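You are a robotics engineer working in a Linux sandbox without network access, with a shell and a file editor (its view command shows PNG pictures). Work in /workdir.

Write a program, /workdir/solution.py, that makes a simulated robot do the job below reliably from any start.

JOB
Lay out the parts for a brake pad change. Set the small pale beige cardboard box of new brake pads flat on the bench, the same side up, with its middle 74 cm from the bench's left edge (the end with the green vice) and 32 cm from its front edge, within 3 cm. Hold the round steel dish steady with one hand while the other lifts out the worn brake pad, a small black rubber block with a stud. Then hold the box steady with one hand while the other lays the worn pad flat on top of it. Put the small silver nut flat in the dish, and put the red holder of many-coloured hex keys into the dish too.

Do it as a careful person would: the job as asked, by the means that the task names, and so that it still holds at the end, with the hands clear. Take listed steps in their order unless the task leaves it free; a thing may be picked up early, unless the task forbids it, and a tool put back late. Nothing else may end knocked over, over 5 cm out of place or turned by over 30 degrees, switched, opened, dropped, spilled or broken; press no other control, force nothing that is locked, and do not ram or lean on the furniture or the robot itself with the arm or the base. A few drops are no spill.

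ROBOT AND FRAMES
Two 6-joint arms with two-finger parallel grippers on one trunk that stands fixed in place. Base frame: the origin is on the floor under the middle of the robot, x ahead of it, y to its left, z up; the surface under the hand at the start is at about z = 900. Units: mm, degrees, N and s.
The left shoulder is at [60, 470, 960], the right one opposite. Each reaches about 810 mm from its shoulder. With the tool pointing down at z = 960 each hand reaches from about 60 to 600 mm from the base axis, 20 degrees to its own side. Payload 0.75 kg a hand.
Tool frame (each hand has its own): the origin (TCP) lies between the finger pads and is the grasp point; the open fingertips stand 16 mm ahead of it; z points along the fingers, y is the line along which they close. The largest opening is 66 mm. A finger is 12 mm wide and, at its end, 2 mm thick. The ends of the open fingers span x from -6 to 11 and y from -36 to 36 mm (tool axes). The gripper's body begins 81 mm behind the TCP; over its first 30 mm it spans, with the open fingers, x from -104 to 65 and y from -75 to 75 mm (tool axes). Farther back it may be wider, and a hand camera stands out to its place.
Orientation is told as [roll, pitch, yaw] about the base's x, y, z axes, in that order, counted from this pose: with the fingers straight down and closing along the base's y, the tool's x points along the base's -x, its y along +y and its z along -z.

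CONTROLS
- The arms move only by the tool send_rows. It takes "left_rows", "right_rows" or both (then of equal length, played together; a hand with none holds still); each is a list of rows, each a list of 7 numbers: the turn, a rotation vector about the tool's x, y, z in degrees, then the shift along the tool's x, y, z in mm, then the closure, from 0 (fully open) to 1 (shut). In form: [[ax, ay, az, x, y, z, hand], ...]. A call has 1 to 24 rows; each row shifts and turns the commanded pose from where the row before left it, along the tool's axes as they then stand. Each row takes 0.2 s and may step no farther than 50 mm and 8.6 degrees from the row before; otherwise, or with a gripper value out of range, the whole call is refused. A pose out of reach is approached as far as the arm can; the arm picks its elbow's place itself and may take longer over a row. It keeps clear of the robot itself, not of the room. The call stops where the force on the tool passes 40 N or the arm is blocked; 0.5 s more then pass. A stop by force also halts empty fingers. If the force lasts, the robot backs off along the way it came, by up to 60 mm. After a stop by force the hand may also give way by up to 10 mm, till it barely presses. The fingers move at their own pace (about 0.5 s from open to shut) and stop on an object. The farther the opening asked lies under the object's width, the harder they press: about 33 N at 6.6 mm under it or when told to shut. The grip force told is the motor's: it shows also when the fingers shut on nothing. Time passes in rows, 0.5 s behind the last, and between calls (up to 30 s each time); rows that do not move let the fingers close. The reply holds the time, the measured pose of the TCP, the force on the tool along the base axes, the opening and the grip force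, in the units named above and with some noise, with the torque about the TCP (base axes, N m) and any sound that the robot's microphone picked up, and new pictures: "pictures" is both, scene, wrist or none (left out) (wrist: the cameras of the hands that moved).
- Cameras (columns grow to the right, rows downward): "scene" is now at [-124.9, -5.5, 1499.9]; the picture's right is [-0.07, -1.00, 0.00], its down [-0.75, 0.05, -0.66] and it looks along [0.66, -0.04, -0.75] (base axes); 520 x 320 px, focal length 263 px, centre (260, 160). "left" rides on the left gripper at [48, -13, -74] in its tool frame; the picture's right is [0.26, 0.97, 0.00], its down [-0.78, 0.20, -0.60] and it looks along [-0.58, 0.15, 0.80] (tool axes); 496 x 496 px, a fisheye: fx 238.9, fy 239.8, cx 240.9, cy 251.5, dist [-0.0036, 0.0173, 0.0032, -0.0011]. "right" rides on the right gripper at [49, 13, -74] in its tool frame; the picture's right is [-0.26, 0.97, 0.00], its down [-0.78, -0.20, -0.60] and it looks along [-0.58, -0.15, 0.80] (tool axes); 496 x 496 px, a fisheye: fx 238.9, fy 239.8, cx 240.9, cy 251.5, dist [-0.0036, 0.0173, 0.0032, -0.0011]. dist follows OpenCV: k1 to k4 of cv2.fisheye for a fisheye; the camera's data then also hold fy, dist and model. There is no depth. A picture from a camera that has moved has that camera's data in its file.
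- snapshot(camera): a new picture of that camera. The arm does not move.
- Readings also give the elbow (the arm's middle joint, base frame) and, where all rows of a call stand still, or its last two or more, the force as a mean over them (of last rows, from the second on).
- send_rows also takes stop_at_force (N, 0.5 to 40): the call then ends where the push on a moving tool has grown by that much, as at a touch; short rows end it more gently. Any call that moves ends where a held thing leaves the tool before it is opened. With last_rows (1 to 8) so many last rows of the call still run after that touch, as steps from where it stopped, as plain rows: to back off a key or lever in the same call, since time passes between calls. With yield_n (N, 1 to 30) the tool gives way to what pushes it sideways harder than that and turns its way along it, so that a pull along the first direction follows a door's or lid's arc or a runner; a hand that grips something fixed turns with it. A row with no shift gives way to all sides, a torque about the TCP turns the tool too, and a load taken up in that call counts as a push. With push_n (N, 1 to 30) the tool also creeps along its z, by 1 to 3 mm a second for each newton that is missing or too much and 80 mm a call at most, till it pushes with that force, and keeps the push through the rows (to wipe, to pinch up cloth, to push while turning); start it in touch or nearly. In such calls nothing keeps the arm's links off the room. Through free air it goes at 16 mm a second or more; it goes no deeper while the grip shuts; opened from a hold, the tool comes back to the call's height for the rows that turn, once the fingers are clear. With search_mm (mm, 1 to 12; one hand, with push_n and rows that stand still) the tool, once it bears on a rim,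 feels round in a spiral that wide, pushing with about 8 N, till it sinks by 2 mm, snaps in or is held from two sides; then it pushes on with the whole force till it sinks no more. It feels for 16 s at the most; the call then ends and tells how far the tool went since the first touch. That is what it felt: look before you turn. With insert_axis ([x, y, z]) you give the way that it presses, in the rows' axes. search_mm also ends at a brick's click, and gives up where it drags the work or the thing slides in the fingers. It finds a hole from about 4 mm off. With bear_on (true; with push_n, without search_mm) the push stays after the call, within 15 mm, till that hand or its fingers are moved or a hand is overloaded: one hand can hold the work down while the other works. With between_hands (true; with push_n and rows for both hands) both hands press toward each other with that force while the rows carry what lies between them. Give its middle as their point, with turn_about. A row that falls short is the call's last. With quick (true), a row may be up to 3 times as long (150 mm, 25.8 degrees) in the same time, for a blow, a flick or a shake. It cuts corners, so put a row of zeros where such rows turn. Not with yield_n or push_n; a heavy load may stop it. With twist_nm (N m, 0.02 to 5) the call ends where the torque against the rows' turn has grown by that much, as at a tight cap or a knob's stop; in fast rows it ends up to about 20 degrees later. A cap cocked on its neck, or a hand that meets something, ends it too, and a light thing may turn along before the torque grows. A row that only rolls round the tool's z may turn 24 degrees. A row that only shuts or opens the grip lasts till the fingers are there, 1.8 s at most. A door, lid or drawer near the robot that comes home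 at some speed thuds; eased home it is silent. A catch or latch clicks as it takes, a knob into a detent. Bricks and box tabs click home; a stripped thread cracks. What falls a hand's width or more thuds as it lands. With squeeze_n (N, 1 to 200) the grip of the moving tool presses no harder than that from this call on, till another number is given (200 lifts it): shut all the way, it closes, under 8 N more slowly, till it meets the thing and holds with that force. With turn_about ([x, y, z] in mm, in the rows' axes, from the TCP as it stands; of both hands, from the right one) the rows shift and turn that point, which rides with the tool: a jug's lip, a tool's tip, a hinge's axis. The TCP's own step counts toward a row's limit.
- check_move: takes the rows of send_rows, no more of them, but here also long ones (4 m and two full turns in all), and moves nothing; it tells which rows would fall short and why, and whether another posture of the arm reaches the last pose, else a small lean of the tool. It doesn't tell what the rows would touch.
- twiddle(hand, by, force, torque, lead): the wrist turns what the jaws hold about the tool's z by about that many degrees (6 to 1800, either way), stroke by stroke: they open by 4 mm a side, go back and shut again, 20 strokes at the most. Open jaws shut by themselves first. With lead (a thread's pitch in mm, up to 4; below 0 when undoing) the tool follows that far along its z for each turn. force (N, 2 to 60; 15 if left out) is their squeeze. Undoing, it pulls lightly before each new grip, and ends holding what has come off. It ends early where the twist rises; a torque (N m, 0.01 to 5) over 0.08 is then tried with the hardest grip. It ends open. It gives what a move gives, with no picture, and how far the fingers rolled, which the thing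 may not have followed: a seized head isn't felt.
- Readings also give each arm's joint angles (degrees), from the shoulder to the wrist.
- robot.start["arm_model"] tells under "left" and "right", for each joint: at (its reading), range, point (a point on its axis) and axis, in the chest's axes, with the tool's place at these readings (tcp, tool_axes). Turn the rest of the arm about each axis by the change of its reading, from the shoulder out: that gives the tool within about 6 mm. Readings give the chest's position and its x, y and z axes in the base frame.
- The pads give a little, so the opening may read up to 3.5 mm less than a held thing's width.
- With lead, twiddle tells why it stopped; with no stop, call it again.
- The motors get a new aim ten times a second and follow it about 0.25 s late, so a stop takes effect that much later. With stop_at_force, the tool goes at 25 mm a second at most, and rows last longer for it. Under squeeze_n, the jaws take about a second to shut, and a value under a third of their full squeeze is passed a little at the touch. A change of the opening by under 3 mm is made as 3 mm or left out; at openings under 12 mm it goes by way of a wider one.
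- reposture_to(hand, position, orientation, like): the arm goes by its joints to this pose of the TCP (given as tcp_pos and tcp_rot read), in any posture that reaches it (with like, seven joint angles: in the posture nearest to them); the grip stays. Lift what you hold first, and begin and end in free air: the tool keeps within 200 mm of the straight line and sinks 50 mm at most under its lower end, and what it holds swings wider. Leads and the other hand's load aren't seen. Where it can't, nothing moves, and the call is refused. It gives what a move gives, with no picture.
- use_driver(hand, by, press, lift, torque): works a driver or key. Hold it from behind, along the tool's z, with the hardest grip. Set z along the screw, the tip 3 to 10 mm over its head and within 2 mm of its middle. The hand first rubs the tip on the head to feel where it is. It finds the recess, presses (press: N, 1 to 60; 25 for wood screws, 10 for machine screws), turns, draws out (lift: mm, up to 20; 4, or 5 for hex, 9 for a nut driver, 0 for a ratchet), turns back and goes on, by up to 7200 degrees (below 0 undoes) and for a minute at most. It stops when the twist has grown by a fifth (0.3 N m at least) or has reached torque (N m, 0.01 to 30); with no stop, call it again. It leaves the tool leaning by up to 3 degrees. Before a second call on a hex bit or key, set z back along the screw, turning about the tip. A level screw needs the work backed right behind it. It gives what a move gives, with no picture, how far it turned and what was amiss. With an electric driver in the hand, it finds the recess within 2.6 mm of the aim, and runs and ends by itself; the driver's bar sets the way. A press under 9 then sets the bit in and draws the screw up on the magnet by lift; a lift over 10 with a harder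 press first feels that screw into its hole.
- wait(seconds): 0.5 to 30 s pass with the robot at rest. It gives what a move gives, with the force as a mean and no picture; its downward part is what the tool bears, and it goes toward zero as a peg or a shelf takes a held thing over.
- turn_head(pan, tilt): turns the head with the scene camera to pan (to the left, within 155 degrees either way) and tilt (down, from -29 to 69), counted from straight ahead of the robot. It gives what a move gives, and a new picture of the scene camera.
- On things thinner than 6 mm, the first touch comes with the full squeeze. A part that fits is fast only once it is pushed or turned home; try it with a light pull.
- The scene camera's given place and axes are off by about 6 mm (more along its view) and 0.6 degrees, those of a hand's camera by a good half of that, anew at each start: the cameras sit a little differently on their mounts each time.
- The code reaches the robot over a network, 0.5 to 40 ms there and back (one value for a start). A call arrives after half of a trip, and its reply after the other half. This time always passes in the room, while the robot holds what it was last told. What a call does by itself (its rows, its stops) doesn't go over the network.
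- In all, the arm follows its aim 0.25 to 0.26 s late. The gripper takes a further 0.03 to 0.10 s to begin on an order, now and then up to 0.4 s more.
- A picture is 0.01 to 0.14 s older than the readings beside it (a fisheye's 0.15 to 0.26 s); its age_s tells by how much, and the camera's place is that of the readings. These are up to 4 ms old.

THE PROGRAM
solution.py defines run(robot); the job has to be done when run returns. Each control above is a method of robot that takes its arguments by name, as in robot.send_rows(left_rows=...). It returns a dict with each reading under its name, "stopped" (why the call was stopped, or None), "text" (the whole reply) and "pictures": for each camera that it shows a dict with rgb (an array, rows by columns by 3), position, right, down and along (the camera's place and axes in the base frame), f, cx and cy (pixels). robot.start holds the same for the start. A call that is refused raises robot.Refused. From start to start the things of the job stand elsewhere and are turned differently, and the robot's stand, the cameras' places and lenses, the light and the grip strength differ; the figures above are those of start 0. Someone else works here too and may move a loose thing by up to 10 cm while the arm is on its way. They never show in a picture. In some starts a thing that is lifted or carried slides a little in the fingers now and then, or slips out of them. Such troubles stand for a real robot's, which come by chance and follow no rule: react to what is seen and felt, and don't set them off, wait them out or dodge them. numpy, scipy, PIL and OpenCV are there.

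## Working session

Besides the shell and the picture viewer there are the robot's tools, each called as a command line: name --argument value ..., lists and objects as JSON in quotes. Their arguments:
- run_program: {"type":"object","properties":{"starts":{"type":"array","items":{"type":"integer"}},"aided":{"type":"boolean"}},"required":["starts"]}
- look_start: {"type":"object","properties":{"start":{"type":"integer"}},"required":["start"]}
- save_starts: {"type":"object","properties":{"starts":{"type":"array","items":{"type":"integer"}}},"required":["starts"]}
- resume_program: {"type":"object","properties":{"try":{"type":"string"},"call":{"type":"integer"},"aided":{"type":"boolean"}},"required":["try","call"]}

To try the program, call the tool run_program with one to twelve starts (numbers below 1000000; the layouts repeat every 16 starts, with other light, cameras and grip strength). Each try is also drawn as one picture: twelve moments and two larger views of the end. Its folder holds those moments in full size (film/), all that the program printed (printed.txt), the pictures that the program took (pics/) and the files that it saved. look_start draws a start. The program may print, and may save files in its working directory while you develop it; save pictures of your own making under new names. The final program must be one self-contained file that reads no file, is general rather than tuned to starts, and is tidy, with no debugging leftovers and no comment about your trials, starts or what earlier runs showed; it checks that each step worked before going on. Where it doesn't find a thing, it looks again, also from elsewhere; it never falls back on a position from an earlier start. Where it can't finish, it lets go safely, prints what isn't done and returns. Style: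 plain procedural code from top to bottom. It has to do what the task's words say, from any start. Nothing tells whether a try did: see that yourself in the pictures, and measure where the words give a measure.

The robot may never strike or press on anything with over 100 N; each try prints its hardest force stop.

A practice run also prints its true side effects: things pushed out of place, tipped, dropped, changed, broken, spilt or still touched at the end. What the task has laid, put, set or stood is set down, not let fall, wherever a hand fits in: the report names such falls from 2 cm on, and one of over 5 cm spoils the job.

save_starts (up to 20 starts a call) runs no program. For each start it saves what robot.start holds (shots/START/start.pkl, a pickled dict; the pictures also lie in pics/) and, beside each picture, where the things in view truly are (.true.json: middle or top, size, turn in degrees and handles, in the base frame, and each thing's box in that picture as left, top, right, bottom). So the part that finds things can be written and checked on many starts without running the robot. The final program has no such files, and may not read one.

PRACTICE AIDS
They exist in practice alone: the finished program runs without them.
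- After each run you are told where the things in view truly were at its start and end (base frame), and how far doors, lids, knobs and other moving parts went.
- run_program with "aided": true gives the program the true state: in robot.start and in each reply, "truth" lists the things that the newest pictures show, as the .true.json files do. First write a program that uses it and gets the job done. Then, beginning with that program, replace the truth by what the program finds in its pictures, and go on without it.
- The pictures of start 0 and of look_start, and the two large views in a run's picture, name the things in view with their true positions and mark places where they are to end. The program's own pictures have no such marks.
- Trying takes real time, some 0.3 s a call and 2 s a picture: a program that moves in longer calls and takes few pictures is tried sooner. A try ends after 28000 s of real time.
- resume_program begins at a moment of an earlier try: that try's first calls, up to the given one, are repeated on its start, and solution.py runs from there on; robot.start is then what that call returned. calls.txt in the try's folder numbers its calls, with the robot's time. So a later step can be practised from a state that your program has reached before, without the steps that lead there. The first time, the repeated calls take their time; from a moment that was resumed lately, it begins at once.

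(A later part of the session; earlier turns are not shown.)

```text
worn brake block right 522 [-3.6  1.7  1.3] [-0.6  1.3 -2.5] [0.2 1.1 2.1] [-1.8 -1.   0.5] [-1.7  0.6 -0.4] 0.5
up right 550 [-0.  -4.4 -2.4] [ 4.  -2.   3.2] [-2.3  2.  -0.7] [-2.7  2.1 -0.8] [-1.1  1.  -1. ] 0.3
hex key set right 565 [-1.3 -0.2 -1.1] [ 0.1 -0.8 -0.4] 0.2
hex key set right 549 [ 0.1  0.6 -5.7] [ 0.1 -0.6 -1.8] [-0.1 -0.1  0.5] 0.2
up right 578 [ 0.4 -0.1  1.9] [ 0.  -0.7  0.3] 0.4
brake pad box left 423 [-1.6  3.5 -5.2] [-0.9 -1.2  0.4] [-3.4 -3.9 -0. ] [-1.9 -2.1 -0.3] [-0.4 -0.5 -0.2] 0.3
brake pad box left 402 [-0.2  0.5 -0. ] 0.5
up left 440 [ 0.8  0.9 -1.5] [0.5 0.  0.7] 0.1
nut left 528 [-1.5 -2.6 -0.5] [-1.4 -2.9  0.7] [ 1.2 -0.4 -0. ] [ 0.3  0.8 -2.7] [-0.1  0.4  1. ] 0.1
nut left 512 [-0.4  1.1  1.4] [-0.2  0.3 -4.1] [ 1.3 -1.6  0.9] [ 2.3 -1.7  4. ] [ 0.   0.2 -0.1] 0.1
up left 542 [-0.1  0.9 -0.5] 0.3
steel parts dish left 500 [0.7 2.6 0.1] [ 1.1 -0.4  0.4] [ 0.3 -1.2  0.2] [ 2.   1.6 -0.1] [-0.2 -0.4  0.2] 0.3
steel parts dish left 482 [-2.8  1.9 -2.8] [-0.3  0.3 -3.3] [ 0.3 -0.4  3.6] [0.7 0.2 0.4] 0.1
up left 515 [-0.7  2.5  1.6] [-0.1  0.6  2.8] [ 0.1 -0.3  2. ] [ 0.5 -1.4 -1.9] [-0.3 -0.  -2.1] 0.4

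start 20: the program ran to its end; ended at 116 s after 85 calls; force stops 0; side effects: none; picture: runs/008_start20/film.png
truly, at the start (base frame, mm): brake pad box middle [486.0, 219.0, 916.0], turned -90.0 degrees; service bench top top [680.0, -100.0, 900.0], turned -90.0 degrees; steel parts dish middle [420.0, -20.0, 921.0], turned -90.0 degrees; worn brake block middle [430.0, -20.0, 919.0], turned -90.0 degrees; nut middle [312.0, 210.0, 904.0], turned 53.0 degrees; hex key set middle [510.0, -174.0, 914.0], turned -65.0 degrees; large sprocket middle [600.0, 540.0, 901.0], turned -90.0 degrees; sponge middle [350.0, -500.0, 916.0]
truly, at the end (base frame, mm): brake pad box middle [486.0, 219.0, 916.0], turned -90.0 degrees; service bench top top [680.0, -100.0, 900.0], turned -90.0 degrees; steel parts dish middle [420.0, -20.0, 921.0], turned -90.0 degrees; worn brake block middle [430.0, -20.0, 919.0], turned -90.0 degrees; hex key set middle [510.0, -174.0, 914.0], turned -65.0 degrees; sponge middle [350.0, -500.0, 916.0]; bolt middle [350.0, -600.0, 909.0], turned -90.0 degrees; small sprocket middle [580.0, 430.0, 901.0], turned -90.0 degrees; inflator chuck middle [577.0, -385.0, 911.0], turned 90.0 degrees; axle nut spanner middle [573.0, -514.0, 903.0], turned -28.0 degrees; gauge zero key middle [675.0, -427.0, 1087.0], slid to -0.0 (shut 0.0, open 2.0); large sprocket middle [600.0, 540.0, 901.0], turned -90.0 degrees; gauge feeler middle [738.0, -427.0, 1101.0], slid to 0.4 (shut -4.0, open 4.0)
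truly, parts that move: gauge zero key slides from 0 (shut) to 2 (open) mm: -0 at the start, -0 to -0 on the way, -0 at the end; vice jaw slides from 0 (shut) to 70 (open) mm: 44 at the start, 44 to 44 on the way, 44 at the end; cleaner time dial turns from -50 (shut) to 50 (open) degrees: -50 at the start, -50 to -50 on the way, -50 at the end; cleaner lid turns from 0 (shut) to 100 (open) degrees: -0 at the start, -0 to -0 on the way, -0 at the end; cleaner start key slides from 0 (shut) to 2 (open) mm: -0 at the start, -0 to -0 on the way, -0 at the end; inflator plus key slides from 0 (shut) to 2 (open) mm: -0 at the start, -0 to -0 on the way, -0 at the end; inflator minus key slides from 0 (shut) to 2 (open) mm: -0 at the start, -0 to -0 on the way, -0 at the end; inflator start key slides from 0 (shut) to 2 (open) mm: -0 at the start, -0 to -0 on the way, -0 at the end
worn brake block right 537 [-5.3  4.8 -2.2] [-0.6  0.2 -1.7] [-0.1  0.3  0.9] 0.3
worn brake block right 522 [ 2.3 -0.5  0.6] [-0.1 -0.9 -5.6] [ 0.5 -1.  -1.2] [-0.4  0.5  0.3] 0.1
up right 550 [-1.2 -0.2  1.9] [1.5 0.9 5. ] [ 1.9  0.3 -1.5] [1.2 0.8 1. ] [-0.2 -0.4  0.1] 0.5
hex key set right 586 [2.1 0.6 2.3] [ 1.5 -1.1 -0.8] [-0.9  0.3 -3.8] [-0.2  0.   0.9] 0.3
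hex key set right 571 [-1.7  1.  -1.4] [-1.3  1.1 -1.1] [ 0.2 -1.2 -0.5] [-1.   0.8 -0.4] [0.1 0.2 1.6] 0.2
up right 599 [-0.3 -2.5  5.2] [-0.  -0.7 -3. ] [-0.1 -0.1 -2.7] [1.1 0.2 1.6] [-0.2  1.1  4.2] 0.7
brake pad box left 506 [-0.4  6.6 -1.9] [ 0.1 -0.3  0.8] 0.2
brake pad box left 489 [-0.1 -1.   1.6] [4.6 7.5 0.1] [ 1.2  1.4 -2.5] [-1.1  0.  -1.9] [-0.8 -1.   0.7] 0.3
up left 520 [ 0.1 -0.4 -8.4] [0.4 0.1 2.2] [ 0.9 -0.2 -0.8] [-0.4 -0.3 -1.5] [ 0.9  0.4 -1.5] 0.3
nut left 363 [-1.  -0.8  1.8] [-0.8 -1.2  1.5] [-1.2  0.3 -1.3] [ 0.3  1.1 -0.6] [1.1 0.5 0.6] 0.1
nut left 340 [2.  0.4 2.1] [ 0.4 -0.6 -0.4] 0.2
up left 383 [-2.7  0.1  0.7] [-1.5 -1.4  1.7] [ 1.3 -0.7  0.7] [-0.8  0.  -0.9] 0.3
steel parts dish left 500 [ 2.2  0.8 -1.6] [ 0.2 -1.1 -0.3] 0.4
steel parts dish left 482 [-1.1  2.  -1.9] [-0.7  0.8 -2.9] [ 0.8 -2.2  2.8] [ 2.2 -0.2  2.3] [ 0.5  1.  -2.3] 0.2
up left 515 [-0.6 -0.4 -5.3] [ 0.9 -0.1 -0.5] 0.1

start 27: the program ran to its end; ended at 114 s after 80 calls; force stops 0; side effects: none; picture: runs/008_start27/film.png
truly, at the start (base frame, mm): brake pad box middle [486.0, 216.0, 916.0], turned -90.0 degrees; service bench top top [680.0, -100.0, 900.0], turned -90.0 degrees; steel parts dish middle [420.0, -20.0, 921.0], turned -90.0 degrees; worn brake block middle [430.0, -20.0, 919.0], turned -90.0 degrees; nut middle [340.0, 190.0, 904.0], turned 171.0 degrees; hex key set middle [510.0, -130.0, 914.0], turned 0.0 degrees; small sprocket middle [580.0, 430.0, 901.0], turned -90.0 degrees; sponge middle [350.0, -500.0, 916.0]
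truly, at the end (base frame, mm): brake pad box middle [556.0, 242.0, 916.0], turned -91.0 degrees; service bench top top [680.0, -100.0, 900.0], turned -90.0 degrees; steel parts dish middle [420.0, -20.0, 921.0], turned -90.0 degrees; worn brake block middle [430.0, -20.0, 919.0], turned -90.0 degrees; hex key set middle [510.0, -130.0, 914.0], turned 0.0 degrees; sponge middle [350.0, -500.0, 916.0]; bolt middle [350.0, -600.0, 909.0], turned -90.0 degrees; small sprocket middle [580.0, 430.0, 901.0], turned -90.0 degrees; inflator chuck middle [577.0, -385.0, 911.0], turned 90.0 degrees; axle nut spanner middle [573.0, -514.0, 903.0], turned -28.0 degrees; gauge zero key middle [675.0, -427.0, 1087.0], slid to -0.0 (shut 0.0, open 2.0); large sprocket middle [600.0, 540.0, 901.0], turned -90.0 degrees; gauge feeler middle [738.0, -427.0, 1101.0], slid to 0.4 (shut -4.0, open 4.0)
truly, parts that move: gauge zero key slides from 0 (shut) to 2 (open) mm: -0 at the start, -0 to -0 on the way, -0 at the end; vice jaw slides from 0 (shut) to 70 (open) mm: 44 at the start, 44 to 44 on the way, 44 at the end; cleaner time dial turns from -50 (shut) to 50 (open) degrees: -50 at the start, -50 to -50 on the way, -50 at the end; cleaner lid turns from 0 (shut) to 100 (open) degrees: -0 at the start, -0 to -0 on the way, -0 at the end; cleaner start key slides from 0 (shut) to 2 (open) mm: -0 at the start, -0 to -0 on the way, -0 at the end; inflator minus key slides from 0 (shut) to 2 (open) mm: -0 at the start, -0 to -0 on the way, -0 at the end; inflator start key slides from 0 (shut) to 2 (open) mm: -0 at the start, -0 to -0 on the way, -0 at the end; inflator plus key slides from 0 (shut) to 2 (open) mm: -0 at the start, -0 to -0 on the way, -0 at the end
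worn brake block right 537 [-9.1  3.1  2.3] [-1.8 -0.7 -4.7] [2.3 0.  1.2] [1.7 0.7 1.2] [-1.7 -0.1 -4.7] 0.4
worn brake block right 522 [1.4 1.1 1.6] [-0.7  0.8  0.9] [ 1.  -0.7  0.7] [-0.6  0.4  0.4] 0.3
up right 550 [-4.8 -0.6 -9.1] [ 0.4 -0.6  2.2] [-2.4 -3.2 -6.6] [-0.4  0.9  3.1] [1.9 2.5 3.7] 0.8
hex key set right 565 [-0.5  1.  -1. ] [-0.3 -0.2  1.8] [ 0.1 -0.4  2.2] [0.6 0.1 0.9] 0.2
hex key set right 549 [ 1.4  1.1 -1.3] [-0.2 -1.3 -5.2] [-0.6  0.5 -0.7] 0.2
up right 578 [-0.6  0.5  0.4] 0.3
brake pad box left 507 [ 2.7  1.4 -0.1] [ 1.9  0.8 -1.9] [ 0.2 -0.8 -2.6] [-0.9 -0.2 -4.8] [-2.6 -3.7 -0.6] 0.7
brake pad box left 490 [-4.5 -3.5 -0.6] [ 0.4  0.2 -3.6] [-0.   0.1  0.1] 0.3
up left 521 [1.7 0.2 2.8] [0.4 0.4 4. ] [-0.3 -0.3 -1.1] 0.5
nut left 391 [-2.5  0.5  3.6] [ 0.6 -0.1  3.7] [-0.4  2.6 -2.1] [ 0.5  0.8 -0.9] [ 0.1 -0.3 -0.2] 0.2
nut left 369 [ 0.7 -1.3  0.9] [-0.  -0.4 -1.3] [-0.7 -0.  -0.3] 0.6
up left 409 [ 0.9 -0.2 -0.7] 0.2
steel parts dish left 500 [-2.3  0.6 -2.4] [-1.  -0.5 -0.6] [ 1.   1.3 -0.3] [ 0.8  1.2 -0.5] [-0.4 -0.7 -0.6] 0.6
steel parts dish left 482 [ 0.4  0.2 -0.5] 0.3
up left 515 [ 1.7 -4.  -1. ] [ 0.3 -1.7  6. ] [ 0.3 -0.5 -5. ] [ 0.1  0.8 -1.4] [-0.4  1.6 -0.8] 0.4
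```

```bash
cd /workdir; ls; ls dev dev/parts runs; cat dev/parts/10_head.py dev/parts/20_geom.py dev/parts/30_motion.py
```

```text
dev
pics
runs
shots
solution.py
start0
dev:
a1.py
a2.py
a3.py
a4.py
a5.py
a6.py
a7.py
a8.py
a9.py
base.py
e1.py
e2.py
e3.py
e4.py
hull.npz
logwrap.py
mont.py
parts
vis0.py
vis1.py

dev/parts:
10_head.py
20_geom.py
30_motion.py

runs:
002_start8
003_start14
004_start0
005_start0
007_start1
007_start18
007_start35
008_start10
008_start12
008_start13
008_start14
008_start15
008_start2
008_start20
008_start27
008_start5
008_start7
008_start8
008_start9
"""Lay out the parts for a brake pad change.

The bench's grain is mapped first. Every picture of a hand camera is matched
against that map, which tells where the hand truly is, and shapes of known size
are fitted to the pictures to tell where the parts are.

Units are mm and degrees, poses are 4 x 4 matrices in the base frame, and `w`
holds all that is known about the robot and the bench.
"""
import itertools
import math
from types import SimpleNamespace

import cv2
import numpy as np
from scipy.ndimage import map_coordinates
from scipy.optimize import least_squares, minimize
from scipy.spatial import cKDTree
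from scipy.spatial.transform import Rotation

BENCH_Z = 900.0

# The arms and their grippers.
SHOULDER = {"left": np.array([60.0, 470.0, 960.0]), "right": np.array([60.0, -470.0, 960.0])}
SIDE = {"left": 1, "right": -1}
UPPER_ARM, FOREARM, WRIST_TO_TCP = 305.8, 300.0, 199.7
FULL_OPENING = 66.0
TIP = np.array([3.4, 0.0, 16.0])
# How far each joint trails its command when driven up and when driven down.
LAG_UP = np.array([0.15, 1.4, 0.25, 0.15, 0.3, 0.2])
LAG_DOWN = np.array([-0.15, -0.7, -0.7, -0.15, -0.3, -0.2])


class Trouble(Exception):
    """A step did not work out; the text says why."""


# ---------------------------------------------------------------- poses

def pose(axes, place):
    T = np.eye(4)
    T[:3, :3], T[:3, 3] = axes, place
    return T


def turn(order, *angles):
    return Rotation.from_euler(order, angles[0] if len(angles) == 1 else angles, degrees=True).as_matrix()


def apply(T, points):
    return np.asarray(points, float) @ T[:3, :3].T + T[:3, 3]


def shifted(T, by):
    return pose(T[:3, :3], T[:3, 3] + by)


def raised(T, by):
    return shifted(T, [0, 0, by])


def wrap(angle, period=360.0):
    return (angle + period / 2) % period - period / 2


def heading(angle):
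    return np.array([math.cos(math.radians(angle)), math.sin(math.radians(angle)), 0.0])


def bearing(start, end):
    return math.degrees(math.atan2(end[1] - start[1], end[0] - start[0]))


def apart(a, b):
    return math.hypot(a[0] - b[0], a[1] - b[1])


def angle_between(A, B):
    return math.degrees(Rotation.from_matrix(A[:3, :3].T @ B[:3, :3]).magnitude())


def between(A, B, step, turn_step):
    """Poses on the straight way from A (left out) to B."""
    spin = Rotation.from_matrix(A[:3, :3].T @ B[:3, :3]).as_rotvec()
    way = B[:3, 3] - A[:3, 3]
    n = max(1, math.ceil(np.linalg.norm(way) / step), math.ceil(angle_between(A, B) / turn_step))
    return [pose(A[:3, :3] @ Rotation.from_rotvec(spin * k / n).as_matrix(), A[:3, 3] + way * k / n)
            for k in range(1, n + 1)]


def hand_pose(tip, azimuth=0.0, tilt=0.0, roll=0.0):
    """The tool with its fingertips at `tip`, tilted from straight down toward `azimuth`."""
    axes = turn("ZY", azimuth, -tilt) @ np.diag([-1.0, 1.0, -1.0]) @ turn("z", roll)
    return pose(axes, np.asarray(tip, float) - axes @ TIP)


def stretch(name, T):
    """Distance from the shoulder to the wrist."""
    return np.linalg.norm(T[:3, 3] - WRIST_TO_TCP * T[:3, 2] - SHOULDER[name])


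def joints(name, T):
    """Base, shoulder, elbow and the three wrist angles that give the pose T."""
    x, y, z = T[:3, 3] - WRIST_TO_TCP * T[:3, 2] - SHOULDER[name]
    far = min(math.hypot(x, y, z), UPPER_ARM + FOREARM - 3)
    base, rise = math.degrees(math.atan2(y, x)), math.degrees(math.atan2(z, math.hypot(x, y)))
    upper = rise + math.degrees(math.acos((UPPER_ARM**2 + far**2 - FOREARM**2) / (2 * UPPER_ARM * far)))
    lower = rise - math.degrees(math.acos((FOREARM**2 + far**2 - UPPER_ARM**2) / (2 * FOREARM * far)))
    wrist = Rotation.from_matrix(turn("ZY", base, 90 - lower).T @ T[:3, :3]).as_euler("ZYZ", degrees=True)
    return np.array([base, upper, upper - lower, *wrist])


def from_joints(name, q):
    upper, lower = turn("ZY", q[0], 90 - q[1]), turn("ZY", q[0], 90 - q[1] + q[2])
    axes = lower @ turn("ZYZ", *q[3:])
    return pose(axes, SHOULDER[name] + UPPER_ARM * upper[:, 2] + FOREARM * lower[:, 2] + WRIST_TO_TCP * axes[:, 2])


# ---------------------------------------------------------------- moving the arms

def new_hand(name, reply):
    hand = SimpleNamespace(name=name, closure=0.0, lag={1: LAG_UP.copy(), -1: LAG_DOWN.copy()},
                           off_axes=np.eye(3), off_place=np.zeros(3), mount=np.zeros(3))
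    take_readings(hand, reply)
    hand.command = hand.reading
    return hand


def take_readings(hand, reply):
    axes = turn("xyz", *reply[hand.name + "_tcp_rot"]) @ np.diag([-1.0, 1.0, -1.0])
    hand.reading = pose(axes, reply[hand.name + "_tcp_pos"])
    hand.width = reply[hand.name + "_width"]


def true_pose(hand):
    return pose(hand.reading[:3, :3] @ hand.off_axes, hand.reading[:3, 3] + hand.off_place)


def as_read(hand, T):
    """What the readings will say when the tool truly is at T."""
    return pose(T[:3, :3] @ hand.off_axes.T, T[:3, 3] - hand.off_place)


def send(w, hand, rows, **options):
    """Play rows. True if the arm took them all as they were meant."""
    for first in range(0, len(rows), 24):
        reply = w.robot.send_rows(**{hand.name + "_rows": rows[first:first + 24]}, **options)
        for each in w.hands.values():
            take_readings(each, reply)
        if reply["stopped"] or "as far as the arm can" in reply["text"]:
            hand.command = hand.reading
            return False
    return True


def drive(w, hand, path, step=25.0, touching=False):
    """Move through the poses of `path`, leading each joint by its lag.

    In free air the lags are learnt anew from where the arm came to rest.
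    """
    q = joints(hand.name, hand.reading)
    lag = wrap(joints(hand.name, hand.command) - q)
    sense = np.zeros(6)
    commands, last = [hand.command], hand.reading
    for goal in path:
        for last in between(last, as_read(hand, goal), step, step / 5):
            ahead = joints(hand.name, last)
            change = wrap(ahead - q)
            sense = np.where(abs(change) > 0.06, np.sign(change), sense)
            lag = np.where(sense > 0, hand.lag[1], np.where(sense < 0, hand.lag[-1], lag))
            if len(commands) == 1:
                commands += between(commands[-1], from_joints(hand.name, q + lag), 45, 8)
            commands += between(commands[-1], from_joints(hand.name, ahead + lag), 45, 8)
            q = ahead
    rows = []
    for A, B in zip(commands, commands[1:] + commands[-1:]):
        move = np.linalg.inv(A) @ B
        spin = Rotation.from_matrix(move[:3, :3]).as_rotvec(degrees=True)
        rows.append([float(v) for v in (*spin, *move[:3, 3], hand.closure)])
    hand.command = commands[-1]
    done = send(w, hand, rows + rows[-1:])
    if done and not touching:
        q = joints(hand.name, hand.reading)
        lag = np.clip(wrap(joints(hand.name, hand.command) - q), LAG_DOWN - 0.9, LAG_UP + 0.9)
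        hand.command = from_joints(hand.name, q + lag)
        for way in (1, -1):
            hand.lag[way] = np.where(sense == way, lag, hand.lag[way])
    return done


def miss(hand, T):
    """How far the fingertips are from their place in the pose T."""
    return apply(true_pose(hand), TIP) - apply(T, TIP)


def settle(w, hand, T, within=1.2):
    for _ in range(4):
        if np.linalg.norm(miss(hand, T)) < within and angle_between(true_pose(hand), T) < 1 + within / 3:
            return
        drive(w, hand, [T])


def set_opening(w, hand, width, squeeze=200):
    hand.closure = float(np.clip(1 - width / FULL_OPENING, 0, 1))
    send(w, hand, [[0, 0, 0, 0, 0, 0, hand.closure]] * 3, squeeze_n=squeeze)
```

```bash
cd /workdir/dev; cat vis0.py vis1.py a8.py logwrap.py e4.py mont.py
```

```text
import numpy as np, cv2, pickle
from scipy.spatial.transform import Rotation as Rot
from scipy.optimize import least_squares
Z0=900.
def view(pic):
    R=np.column_stack([pic['right'],pic['down'],pic['along']])
    u,_,vt=np.linalg.svd(R)
    return dict(rgb=pic['rgb'],R=u@vt,p=np.array(pic['position'],float),fx=pic['f'],fy=pic.get('fy',pic['f']),cx=pic['cx'],cy=pic['cy'],dist=pic.get('dist'))
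def project(v,P):
    c=(np.asarray(P,float)-v['p'])@v['R']
    if v['dist'] is None:
        s=1/np.maximum(c[...,2],1e-3)
    else:
        r=np.hypot(c[...,0],c[...,1])+1e-9
        t=np.arctan2(r,c[...,2]); k=v['dist']; t2=t*t
        s=t*(1+t2*(k[0]+t2*(k[1]+t2*(k[2]+t2*k[3]))))/r
    return np.stack([v['cx']+v['fx']*c[...,0]*s,v['cy']+v['fy']*c[...,1]*s],-1)
def rays(v,uv):
    uv=np.asarray(uv,float)
    x=(uv[...,0]-v['cx'])/v['fx']; y=(uv[...,1]-v['cy'])/v['fy']
    if v['dist'] is None: d=np.stack([x,y,np.ones_like(x)],-1)
    else:
        r=np.hypot(x,y)+1e-9; t=r.copy(); k=v['dist']
        for _ in range(8):
            t2=t*t; t=r/(1+t2*(k[0]+t2*(k[1]+t2*(k[2]+t2*k[3]))))
        d=np.stack([x/r*np.sin(t),y/r*np.sin(t),np.cos(t)],-1)
    d=d@v['R'].T
    return d/np.linalg.norm(d,axis=-1,keepdims=True)
def onplane(v,uv,z=Z0):
    d=rays(v,uv)
    return v['p']+d*((z-v['p'][2])/d[...,2])[...,None]
def ortho(v,box,res,z=Z0,img=None):
    xs=np.arange(box[0],box[1],res); ys=np.arange(box[2],box[3],res)
    P=np.stack([*np.meshgrid(xs,ys,indexing='ij'),np.full((len(xs),len(ys)),z)],-1)
    uv=project(v,P).astype(np.float32)
    im=v['rgb'] if img is None else img
    return cv2.remap(im,uv[...,0],uv[...,1],cv2.INTER_CUBIC)
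from vis0 import *
def wood(v):
    f=cv2.GaussianBlur(v['rgb'].astype(np.float32),(0,0),1.0)+4
    r,g,b=f[...,0],f[...,1],f[...,2]
    m=(r>70)&(r>1.12*b)&(g>0.55*r)&(g>1.02*b)
    return m
def texture(v,box,res,lo,hi):
    g=np.log(v['rgb'].astype(np.float32).mean(2)+20)
    m=cv2.erode(wood(v).astype(np.uint8),np.ones((5,5),np.uint8)).astype(np.float32)
    h=v['p'][2]-Z0
    s=0.5*res*v['fx']/h
    if s>0.5: g=cv2.GaussianBlur(g,(0,0),s)
    xs=np.arange(box[0],box[1],res); ys=np.arange(box[2],box[3],res)
    P=np.stack([*np.meshgrid(xs,ys,indexing='ij'),np.full((len(xs),len(ys)),Z0)],-1)
    uv=project(v,P).astype(np.float32)
    o=cv2.remap(g,uv[...,0],uv[...,1],cv2.INTER_CUBIC)
    w=(cv2.remap(m,uv[...,0],uv[...,1],cv2.INTER_LINEAR)>0.99)
    d=np.linalg.norm(P-v['p'],axis=-1)
    coarse=d*d/h/v['fx']
    w&=coarse<(9 if v['dist'] is None else 4)
    w=w.astype(np.float32)
    bl=lambda s:cv2.GaussianBlur(o*w,(0,0),s/res)/(cv2.GaussianBlur(w,(0,0),s/res)+1e-4)
    t=(bl(lo)-bl(hi))*w
    return np.clip(t,-0.08,0.08),w
def matches(A,B,res,half,search,stride,minc=0.45):
    (a,wa),(b,wb)=A,B
    n=int(half/res); s=int(search/res); out=[]
    ca=cv2.blur(wa,(2*n+1,2*n+1)); cb=cv2.blur(wb,(2*n+1,2*n+1))
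    bp=cv2.copyMakeBorder(b,s,s,s,s,cv2.BORDER_CONSTANT,value=0)
    st=int(stride/res)
    for i in range(n,a.shape[0]-n,st):
        for j in range(n,a.shape[1]-n,st):
            if ca[i,j]<0.85 or cb[i,j]<0.7: continue
            c=cv2.matchTemplate(bp[i-n:i+n+1+2*s,j-n:j+n+1+2*s],a[i-n:i+n+1,j-n:j+n+1],cv2.TM_CCOEFF_NORMED)
            _,top,_,(x,y)=cv2.minMaxLoc(c)
            if top<minc or not(0<x<2*s and 0<y<2*s): continue
            dy=0.5*(c[y-1,x]-c[y+1,x])/(c[y-1,x]-2*top+c[y+1,x]-1e-9); dx=0.5*(c[y,x-1]-c[y,x+1])/(c[y,x-1]-2*top+c[y,x+1]-1e-9)
            out.append((i,j,i+y-s+dy,j+x-s+dx,top))
    return np.array(out).reshape(-1,5)
def moved(v,x):
    return dict(v,R=Rot.from_rotvec(np.radians(x[3:6])).as_matrix()@v['R'],p=v['p']+x[:3])
def toxyz(box,res,ij): return np.column_stack([box[0]+ij[:,0]*res,box[2]+ij[:,1]*res,np.full(len(ij),Z0)])
def localise(v0,M,box,res,lo,hi,verbose=False):
    x=np.zeros(6)
    for search,half in ((45,30),(12,24),(6,24)):
        v=moved(v0,x)
        m=matches(texture(v,box,res,lo,hi),M,res,half,search,20)
        uv=project(v,toxyz(box,res,m[:,:2])); P=toxyz(box,res,m[:,2:4])
        def f(x): return np.concatenate([(onplane(moved(v0,x),uv)-P)[:,:2].ravel(),x/np.array([15,15,15,6,6,6.])])
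        for sc in ((10,3,1) if search>20 else (1,)):
            x=least_squares(f,x,loss='cauchy',f_scale=sc).x
        e=np.linalg.norm(f(x)[:-6].reshape(-1,2),axis=1)
        if verbose: print('   ',len(m),(e<2).sum(),np.median(e).round(2),np.median(m[:,4]).round(2),x.round(1))
    return moved(v0,x),x,(e<2).sum()
from vis0 import *
from scipy.optimize import minimize
from scipy.ndimage import map_coordinates
DOWN=np.diag([-1.,1,-1])
def model(m):
    xa,xb,y0,a1,b1,a2,b2,yo=m
    P=[];Q=[]
    for s in(1,-1):
        for p,q,n in (((xa,s*(y0+yo),16),(xa+22*a1,s*(y0+yo+22*b1),-6),8),((xb,s*y0,16),(xa,s*y0,16),5),((xb+22*a2,s*(y0+22*b2),-6),(xb,s*y0,16),8)):
            p=np.array(p,float);q=np.array(q,float)
            for k in np.linspace(0.15,0.85,n): P.append(p+k*(q-p)); Q.append(s*(q-p)/np.linalg.norm(q-p))
    return np.array(P),np.array(Q)
def edges(v,P,Q,t):
    a=project(v,P-t[...,None,:]); b=project(v,P+Q-t[...,None,:]); d=b-a; d/=np.linalg.norm(d,axis=-1,keepdims=True)
    return a,np.stack([d[...,1],-d[...,0]],-1)
def samp(g,uv): return map_coordinates(g,[uv[...,1],uv[...,0]],order=1)
D=[]
m=np.array([8,-1.5,33,0.35,0.42,-0.3,0.0,1.0])
for s in range(36):
    st=pickle.load(open(f'../shots/{s}/start.pkl','rb'))
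    for h in ['left','right']:
        v=view(st['pictures'][h]); tcp=np.array(st[h+'_tcp_pos']); R=Rot.from_euler('xyz',st[h+'_tcp_rot'],degrees=True).as_matrix()@DOWN
        v['p']=R.T@(v['p']-tcp); v['R']=R.T@v['R']
        g=cv2.GaussianBlur(np.minimum(v['rgb'][...,0].astype(np.float32),170),(0,0),1.0)
        D.append([v,g,None,h])
def score(v,g,P,Q,t,w):
    a,n=edges(v,P,Q,t); return (samp(g,a+w*n)-samp(g,a-w*n)).mean(-1)
T=np.stack(np.meshgrid(*[np.arange(-9,9.1,1.5)]*3),-1).reshape(-1,3)
for it in range(3):
    P,Q=model(m)
    for d in D:
        v,g=d[:2]
        t=T[np.argmax(score(v,g,P,Q,T,3.5))] if d[2] is None else d[2]
        r=minimize(lambda t:-score(v,g,P,Q,t,1.5),t,method='Nelder-Mead',options=dict(initial_simplex=np.vstack([t,t+np.eye(3)]),xatol=0.02,fatol=0.05))
        d[2]=r.x
    ts=np.array([d[2] for d in D]); print('t mean',ts[::2].mean(0).round(2),ts[1::2].mean(0).round(2),'sd',ts.std(0).round(2),'max',abs(ts).max(0).round(1))
    obs=[]
    for v,g,t,h in D:
        a,n=edges(v,P,Q,t); k=np.arange(-3,3.01,0.1)[:,None,None]
        pr=samp(g,a+(k+1)*n)-samp(g,a+(k-1)*n)
        w=np.maximum(pr-0.6*pr.max(0),0); off=(w*k[:,:,0]).sum(0)/(w.sum(0)+1e-9)
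        obs.append(a+off[:,None]*n)
    def f(x):
        mm=x[:8].copy(); mm[2]=33
        P,Q=model(mm); r=[]
        for i,(v,g,t,h) in enumerate(D):
            a,n=edges(v,P,Q,x[8+3*i:11+3*i]); r.append(((a-obs[i])*n).sum(1))
        return np.concatenate(r+[x[8:]*0.05,(x[:8]-m)*0.1,[ (x[8:].reshape(-1,3)[:,0]).mean()*20]])
    x=least_squares(f,np.r_[m,ts.ravel()],loss='soft_l1',f_scale=0.3,max_nfev=8).x
    m=x[:8]; m[2]=33; print(m.round(3),np.median(abs(f(x)[:42*len(D)])))
    for i,d in enumerate(D): d[2]=x[8+3*i:11+3*i]
ts=np.array([d[2] for d in D]); print('t mean',ts[::2].mean(0).round(2),ts[1::2].mean(0).round(2),'sd',ts.std(0).round(2))
P,Q=model(m); out=[]
for v,g,t,h in D[:12]:
    im=cv2.resize((255*(v['rgb'][150:330,90:410]/255.)**0.5).astype(np.uint8),None,fx=2,fy=2,interpolation=cv2.INTER_CUBIC)
    for uv in edges(v,P,Q,t)[0]: cv2.circle(im,(int((uv[0]-90+.5)*2),int((uv[1]-150+.5)*2)),1,(0,255,255),-1)
    out.append(im)
cv2.imwrite('/tmp/a.png',np.vstack([np.hstack(out[i:i+3]) for i in range(0,12,3)])[...,::-1])


import pickle as _pickle, time as _time, traceback as _tb
class _Log:
    def __init__(s,robot):
        s._r=robot; s.start=robot.start; s.Refused=robot.Refused; s.log=[('start',{},robot.start)]
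    def __getattr__(s,n):
        f=getattr(s._r,n)
        def g(**kw):
            r=f(**kw); s.log.append((n,kw,r))
            if r.get('stopped'): print('   [call',len(s.log)-1,n,'stopped:',r['stopped'],']')
            for l in r['text'].split('\n'):
                if 'as far as' in l or 'sound' in l or 'heard' in l: print('   [call',len(s.log)-1,l[:260],']')
            return r
        return g
_run=run
def run(robot):
    L=_Log(robot)
    try: _run(L)
    finally: _pickle.dump(L.log,open('log.pkl','wb'))


def run(robot):
    w=SimpleNamespace(robot=robot,hands={n:new_hand(n,robot.start) for n in SIDE})
    L,R=w.hands['left'],w.hands['right']
    TR={}
    def snap(c):
        r=robot.snapshot(camera=c)
        for t in r['truth']: TR[t['name']]=t
    def go(h,T,tag):
        drive(w,h,[T],40); e=[miss(h,T).round(1)]
        for k in range(4):
            if np.linalg.norm(miss(h,T))<1.2: break
            drive(w,h,[T]); e.append(miss(h,T).round(1))
        print(tag,h.name,round(stretch(h.name,T)),*e,round(angle_between(true_pose(h),T),1))
    for t in robot.start['truth']: TR[t['name']]=t
    drive(w,R,[hand_pose((300,-500,1130))],40)
    drive(w,L,[hand_pose((330,600,1130))],40); snap('left')
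    robot.turn_head(pan=25,tilt=50)
    robot.turn_head(pan=-5,tilt=50)
    drive(w,L,[hand_pose((430,370,1100))],40); snap('left')
    drive(w,L,[hand_pose((390,130,1100),-30,10)],40); snap('left')
    drive(w,L,[hand_pose((300,450,1130))],40)
    drive(w,R,[hand_pose((430,-330,1100))],40); snap('right')
    drive(w,R,[hand_pose((390,-110,1100),30,10)],40); snap('right')
    def hover(h,name,top,az,tilt,roll=0,off=(0,0,0)):
        for k,d in enumerate((70,30)):
            c=np.array(TR[name]['centre']); c[2]=top+d; c+=off
            go(h,hand_pose(c,az,tilt,roll),name); snap(h.name)
        go(h,hand_pose(c+[0,0,70],az,tilt,roll),'up')
    hover(R,'worn brake block',930,90,33,0,(0,-16,0))
    y=TR['hex key set']['yaw']; y=35+wrap(y-35,180)
    hover(R,'hex key set',930,y,20)
    drive(w,R,[hand_pose((300,-450,1130))],40)
    hover(L,'brake pad box',932,-90,30)
    if 'nut' in TR: hover(L,'nut',915,bearing(SHOULDER['left'],TR['nut']['centre']),22)
    hover(L,'steel parts dish',935,-54,27,90,tuple(heading(126)*70))
    drive(w,L,[hand_pose((300,450,1130))],40)
    snap('scene')
import sys
from PIL import Image, ImageDraw
out=sys.argv[1]; cols=int(sys.argv[2]); sc=float(sys.argv[3]); fs=sys.argv[4:]
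ims=[Image.open(f).convert('RGB') for f in fs]
w=int(max(i.width for i in ims)*sc); h=int(max(i.height for i in ims)*sc)
W=Image.new('RGB',(w*cols,h*((len(ims)+cols-1)//cols)))
for k,(im,f) in enumerate(zip(ims,fs)):
    im=im.resize((int(im.width*sc),int(im.height*sc)),Image.LANCZOS)
    ImageDraw.Draw(im).text((3,3),'/'.join(f.split('/')[-3:]).replace('/pics',''),fill=(0,255,255))
    W.paste(im,((k%cols)*w,(k//cols)*h))
W.save(out)
```

View /workdir/start0/pics/000_scene.png

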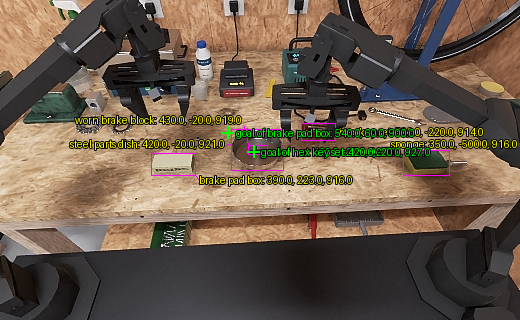

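```bash
cd /workdir; ls runs/008_start2 runs/008_start2/pics; cat runs/008_start2/printed.txt; cat shots/0/pics/000_scene.true.json | head -80; cd dev; python3 mont.py /tmp/a.png 4 0.8 $(ls ../runs/008_start2/pics/*.png | head -12)
```

```text
runs/008_start2:
calls.txt
film
film.png
log.pkl
pics
printed.txt
solution.py

runs/008_start2/pics:
000_left.json
000_left.png
000_right.json
000_right.png
000_scene.json
000_scene.png
004_left.json
004_left.png
005_scene.json
005_scene.png
006_scene.json
006_scene.png
008_left.json
008_left.png
011_left.json
011_left.png
015_right.json
015_right.png
017_right.json
017_right.png
025_right.json
025_right.png
032_right.json
032_right.png
044_right.json
044_right.png
052_right.json
052_right.png
066_left.json
066_left.png
073_left.json
073_left.png
083_left.json
083_left.png
090_left.json
090_left.png
103_left.json
103_left.png
109_left.json
109_left.png
117_scene.json
117_scene.png
worn brake block right 537 [-13.    8.5  -3.3] [0.7 1.6 1.1] [ 0.   0.1 -2.8] [-1.6  1.6  3. ] [-0.6  0.5  3.7] 0.2
worn brake block right 522 [ 0.6 -2.2 -0.1] [ 0.  -1.3 -5.3] [-1.4  0.1 -0.7] [-0.1  1.   1.8] [1.2 1.3 2.3] 0.6
up right 550 [1.8 0.3 4. ] [ 0.3 -0.4 -1.4] [ 0.6 -0.5 -2.1] [-0.2  0.5 -0.9] 0.4
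hex key set right 522 [-0.9  0.9  0.6] [ 0.6 -1.  -0.4] [0.3 0.4 1.8] [1.2 0.7 1.3] [ 1.1  0.3 -0.6] 0.2
hex key set right 504 [-0.1  1.5  3.5] [-1.3  0.8 -3.1] [-0.4 -1.3 -0.8] [0.6 0.6 1.9] [0.6 1.9 2.1] 0.5
up right 537 [-1.4 -1.  -4.7] [ 1.6 -0.5  6.8] [-0.3  0.2 -1.2] [-0.   0.5 -0.7] 0.3
brake pad box left 462 [ 1.4 -4.6 -2.8] [-1.4 -0.7 -4.8] [-1.3 -0.5 -3.1] [ 1.3 -1.   1.2] [-0.2 -0.1 -0.1] 0.2
brake pad box left 443 [-0.1 -0.   1.5] [-1.  -0.9 -0.5] [ 0.6 -1.2  2.8] [ 1.2  0.  -0.2] [ 0.7  0.6 -1.4] 0.4
up left 477 [3.2 1.1 0.4] [-2.   0.4  1.5] [-1.9 -0.1 -0. ] [ 0.1  0.5 -1.9] [-0.2 -1.   1.1] 0.4
nut left 428 [-2.9 -2.3  3.2] [-0.2 -0.3 -0.7] 0.5
nut left 409 [ 1.1 -0.8 -1.7] [ 1.4  0.8 -0.4] [ 2.2 -1.4  3.9] [-0.  -0.2  1.4] [-1.4  0.4 -0.2] 0.3
up left 445 [-2.4  2.3  0.4] [0.8 0.6 5.7] [-0.3  0.5 -3. ] [-0.6 -0.2 -1.5] [ 1.3 -0.2  0.4] 0.3
steel parts dish left 500 [ 3.7  0.1 -0. ] [ 1.9 -0.3 -0.9] [ 0.7 -0.8 -1. ] [ 0.4 -0.5 -1.2] [-0.7  0.5 -1.7] 0.2
steel parts dish left 482 [-0.4 -1.1  1.4] [-1.3 -0.4 -1.1] [-1.  -1.1  0.9] [0.5 0.3 0.2] 0.2
up left 515 [-0.9  3.5  1.9] [1.  0.2 6.9] [ 0.4 -0.3 -2.6] [-0.3 -0.4  0.8] 0.6
{"time_s": 0.0, "things": [{"name": "brake pad box", "centre": [390.0, 223.0, 916.0], "size": [110.0, 50.0, 32.0], "yaw": -90.0, "tilt": 0, "foot_top_z": [900.0, 932.0], "box": [151, 153, 195, 175]}, {"name": "service bench top", "top": [680.0, -100.0, 900.0], "size": [1720.0, 350.0], "yaw": -90.0}, {"name": "steel parts dish", "centre": [420.0, -20.0, 921.0], "size": [150.0, 146.0, 42.0], "yaw": -90.0, "tilt": 0, "foot_top_z": [900.0, 942.0], "box": [231, 129, 283, 170]}, {"name": "worn brake block", "centre": [430.0, -20.0, 919.0], "size": [55.0, 32.0, 10.0], "yaw": -90.0, "tilt": 0, "foot_top_z": [914.0, 924.0], "box": [248, 145, 267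, 154]}, {"name": "nut", "centre": [504.0, 166.0, 904.0], "size": [19.0, 16.0, 8.0], "yaw": 13.0, "tilt": 0, "foot_top_z": [900.0, 908.0]}, {"name": "hex key set", "centre": [502.0, -220.0, 914.0], "size": [105.0, 36.0, 28.0], "yaw": 77.0, "tilt": 0, "foot_top_z": [900.0, 928.0], "box": [301, 123, 335, 140]}, {"name": "sponge", "centre": [350.0, -500.0, 916.0], "corners": [[380.0, -545.0, 903.0], [380.0, -455.0, 903.0], [320.0, -455.0, 903.0], [320.0, -545.0, 929.0]], "top_z": 932.0, "box": [403, 150, 449, 175]}]}
```

```bash
cd /workdir/dev; python3 mont.py /tmp/a.png 4 0.8 $(ls ../runs/008_start2/pics/*.png | tail -n +4 | head -16)
```

```text
(no output)
```

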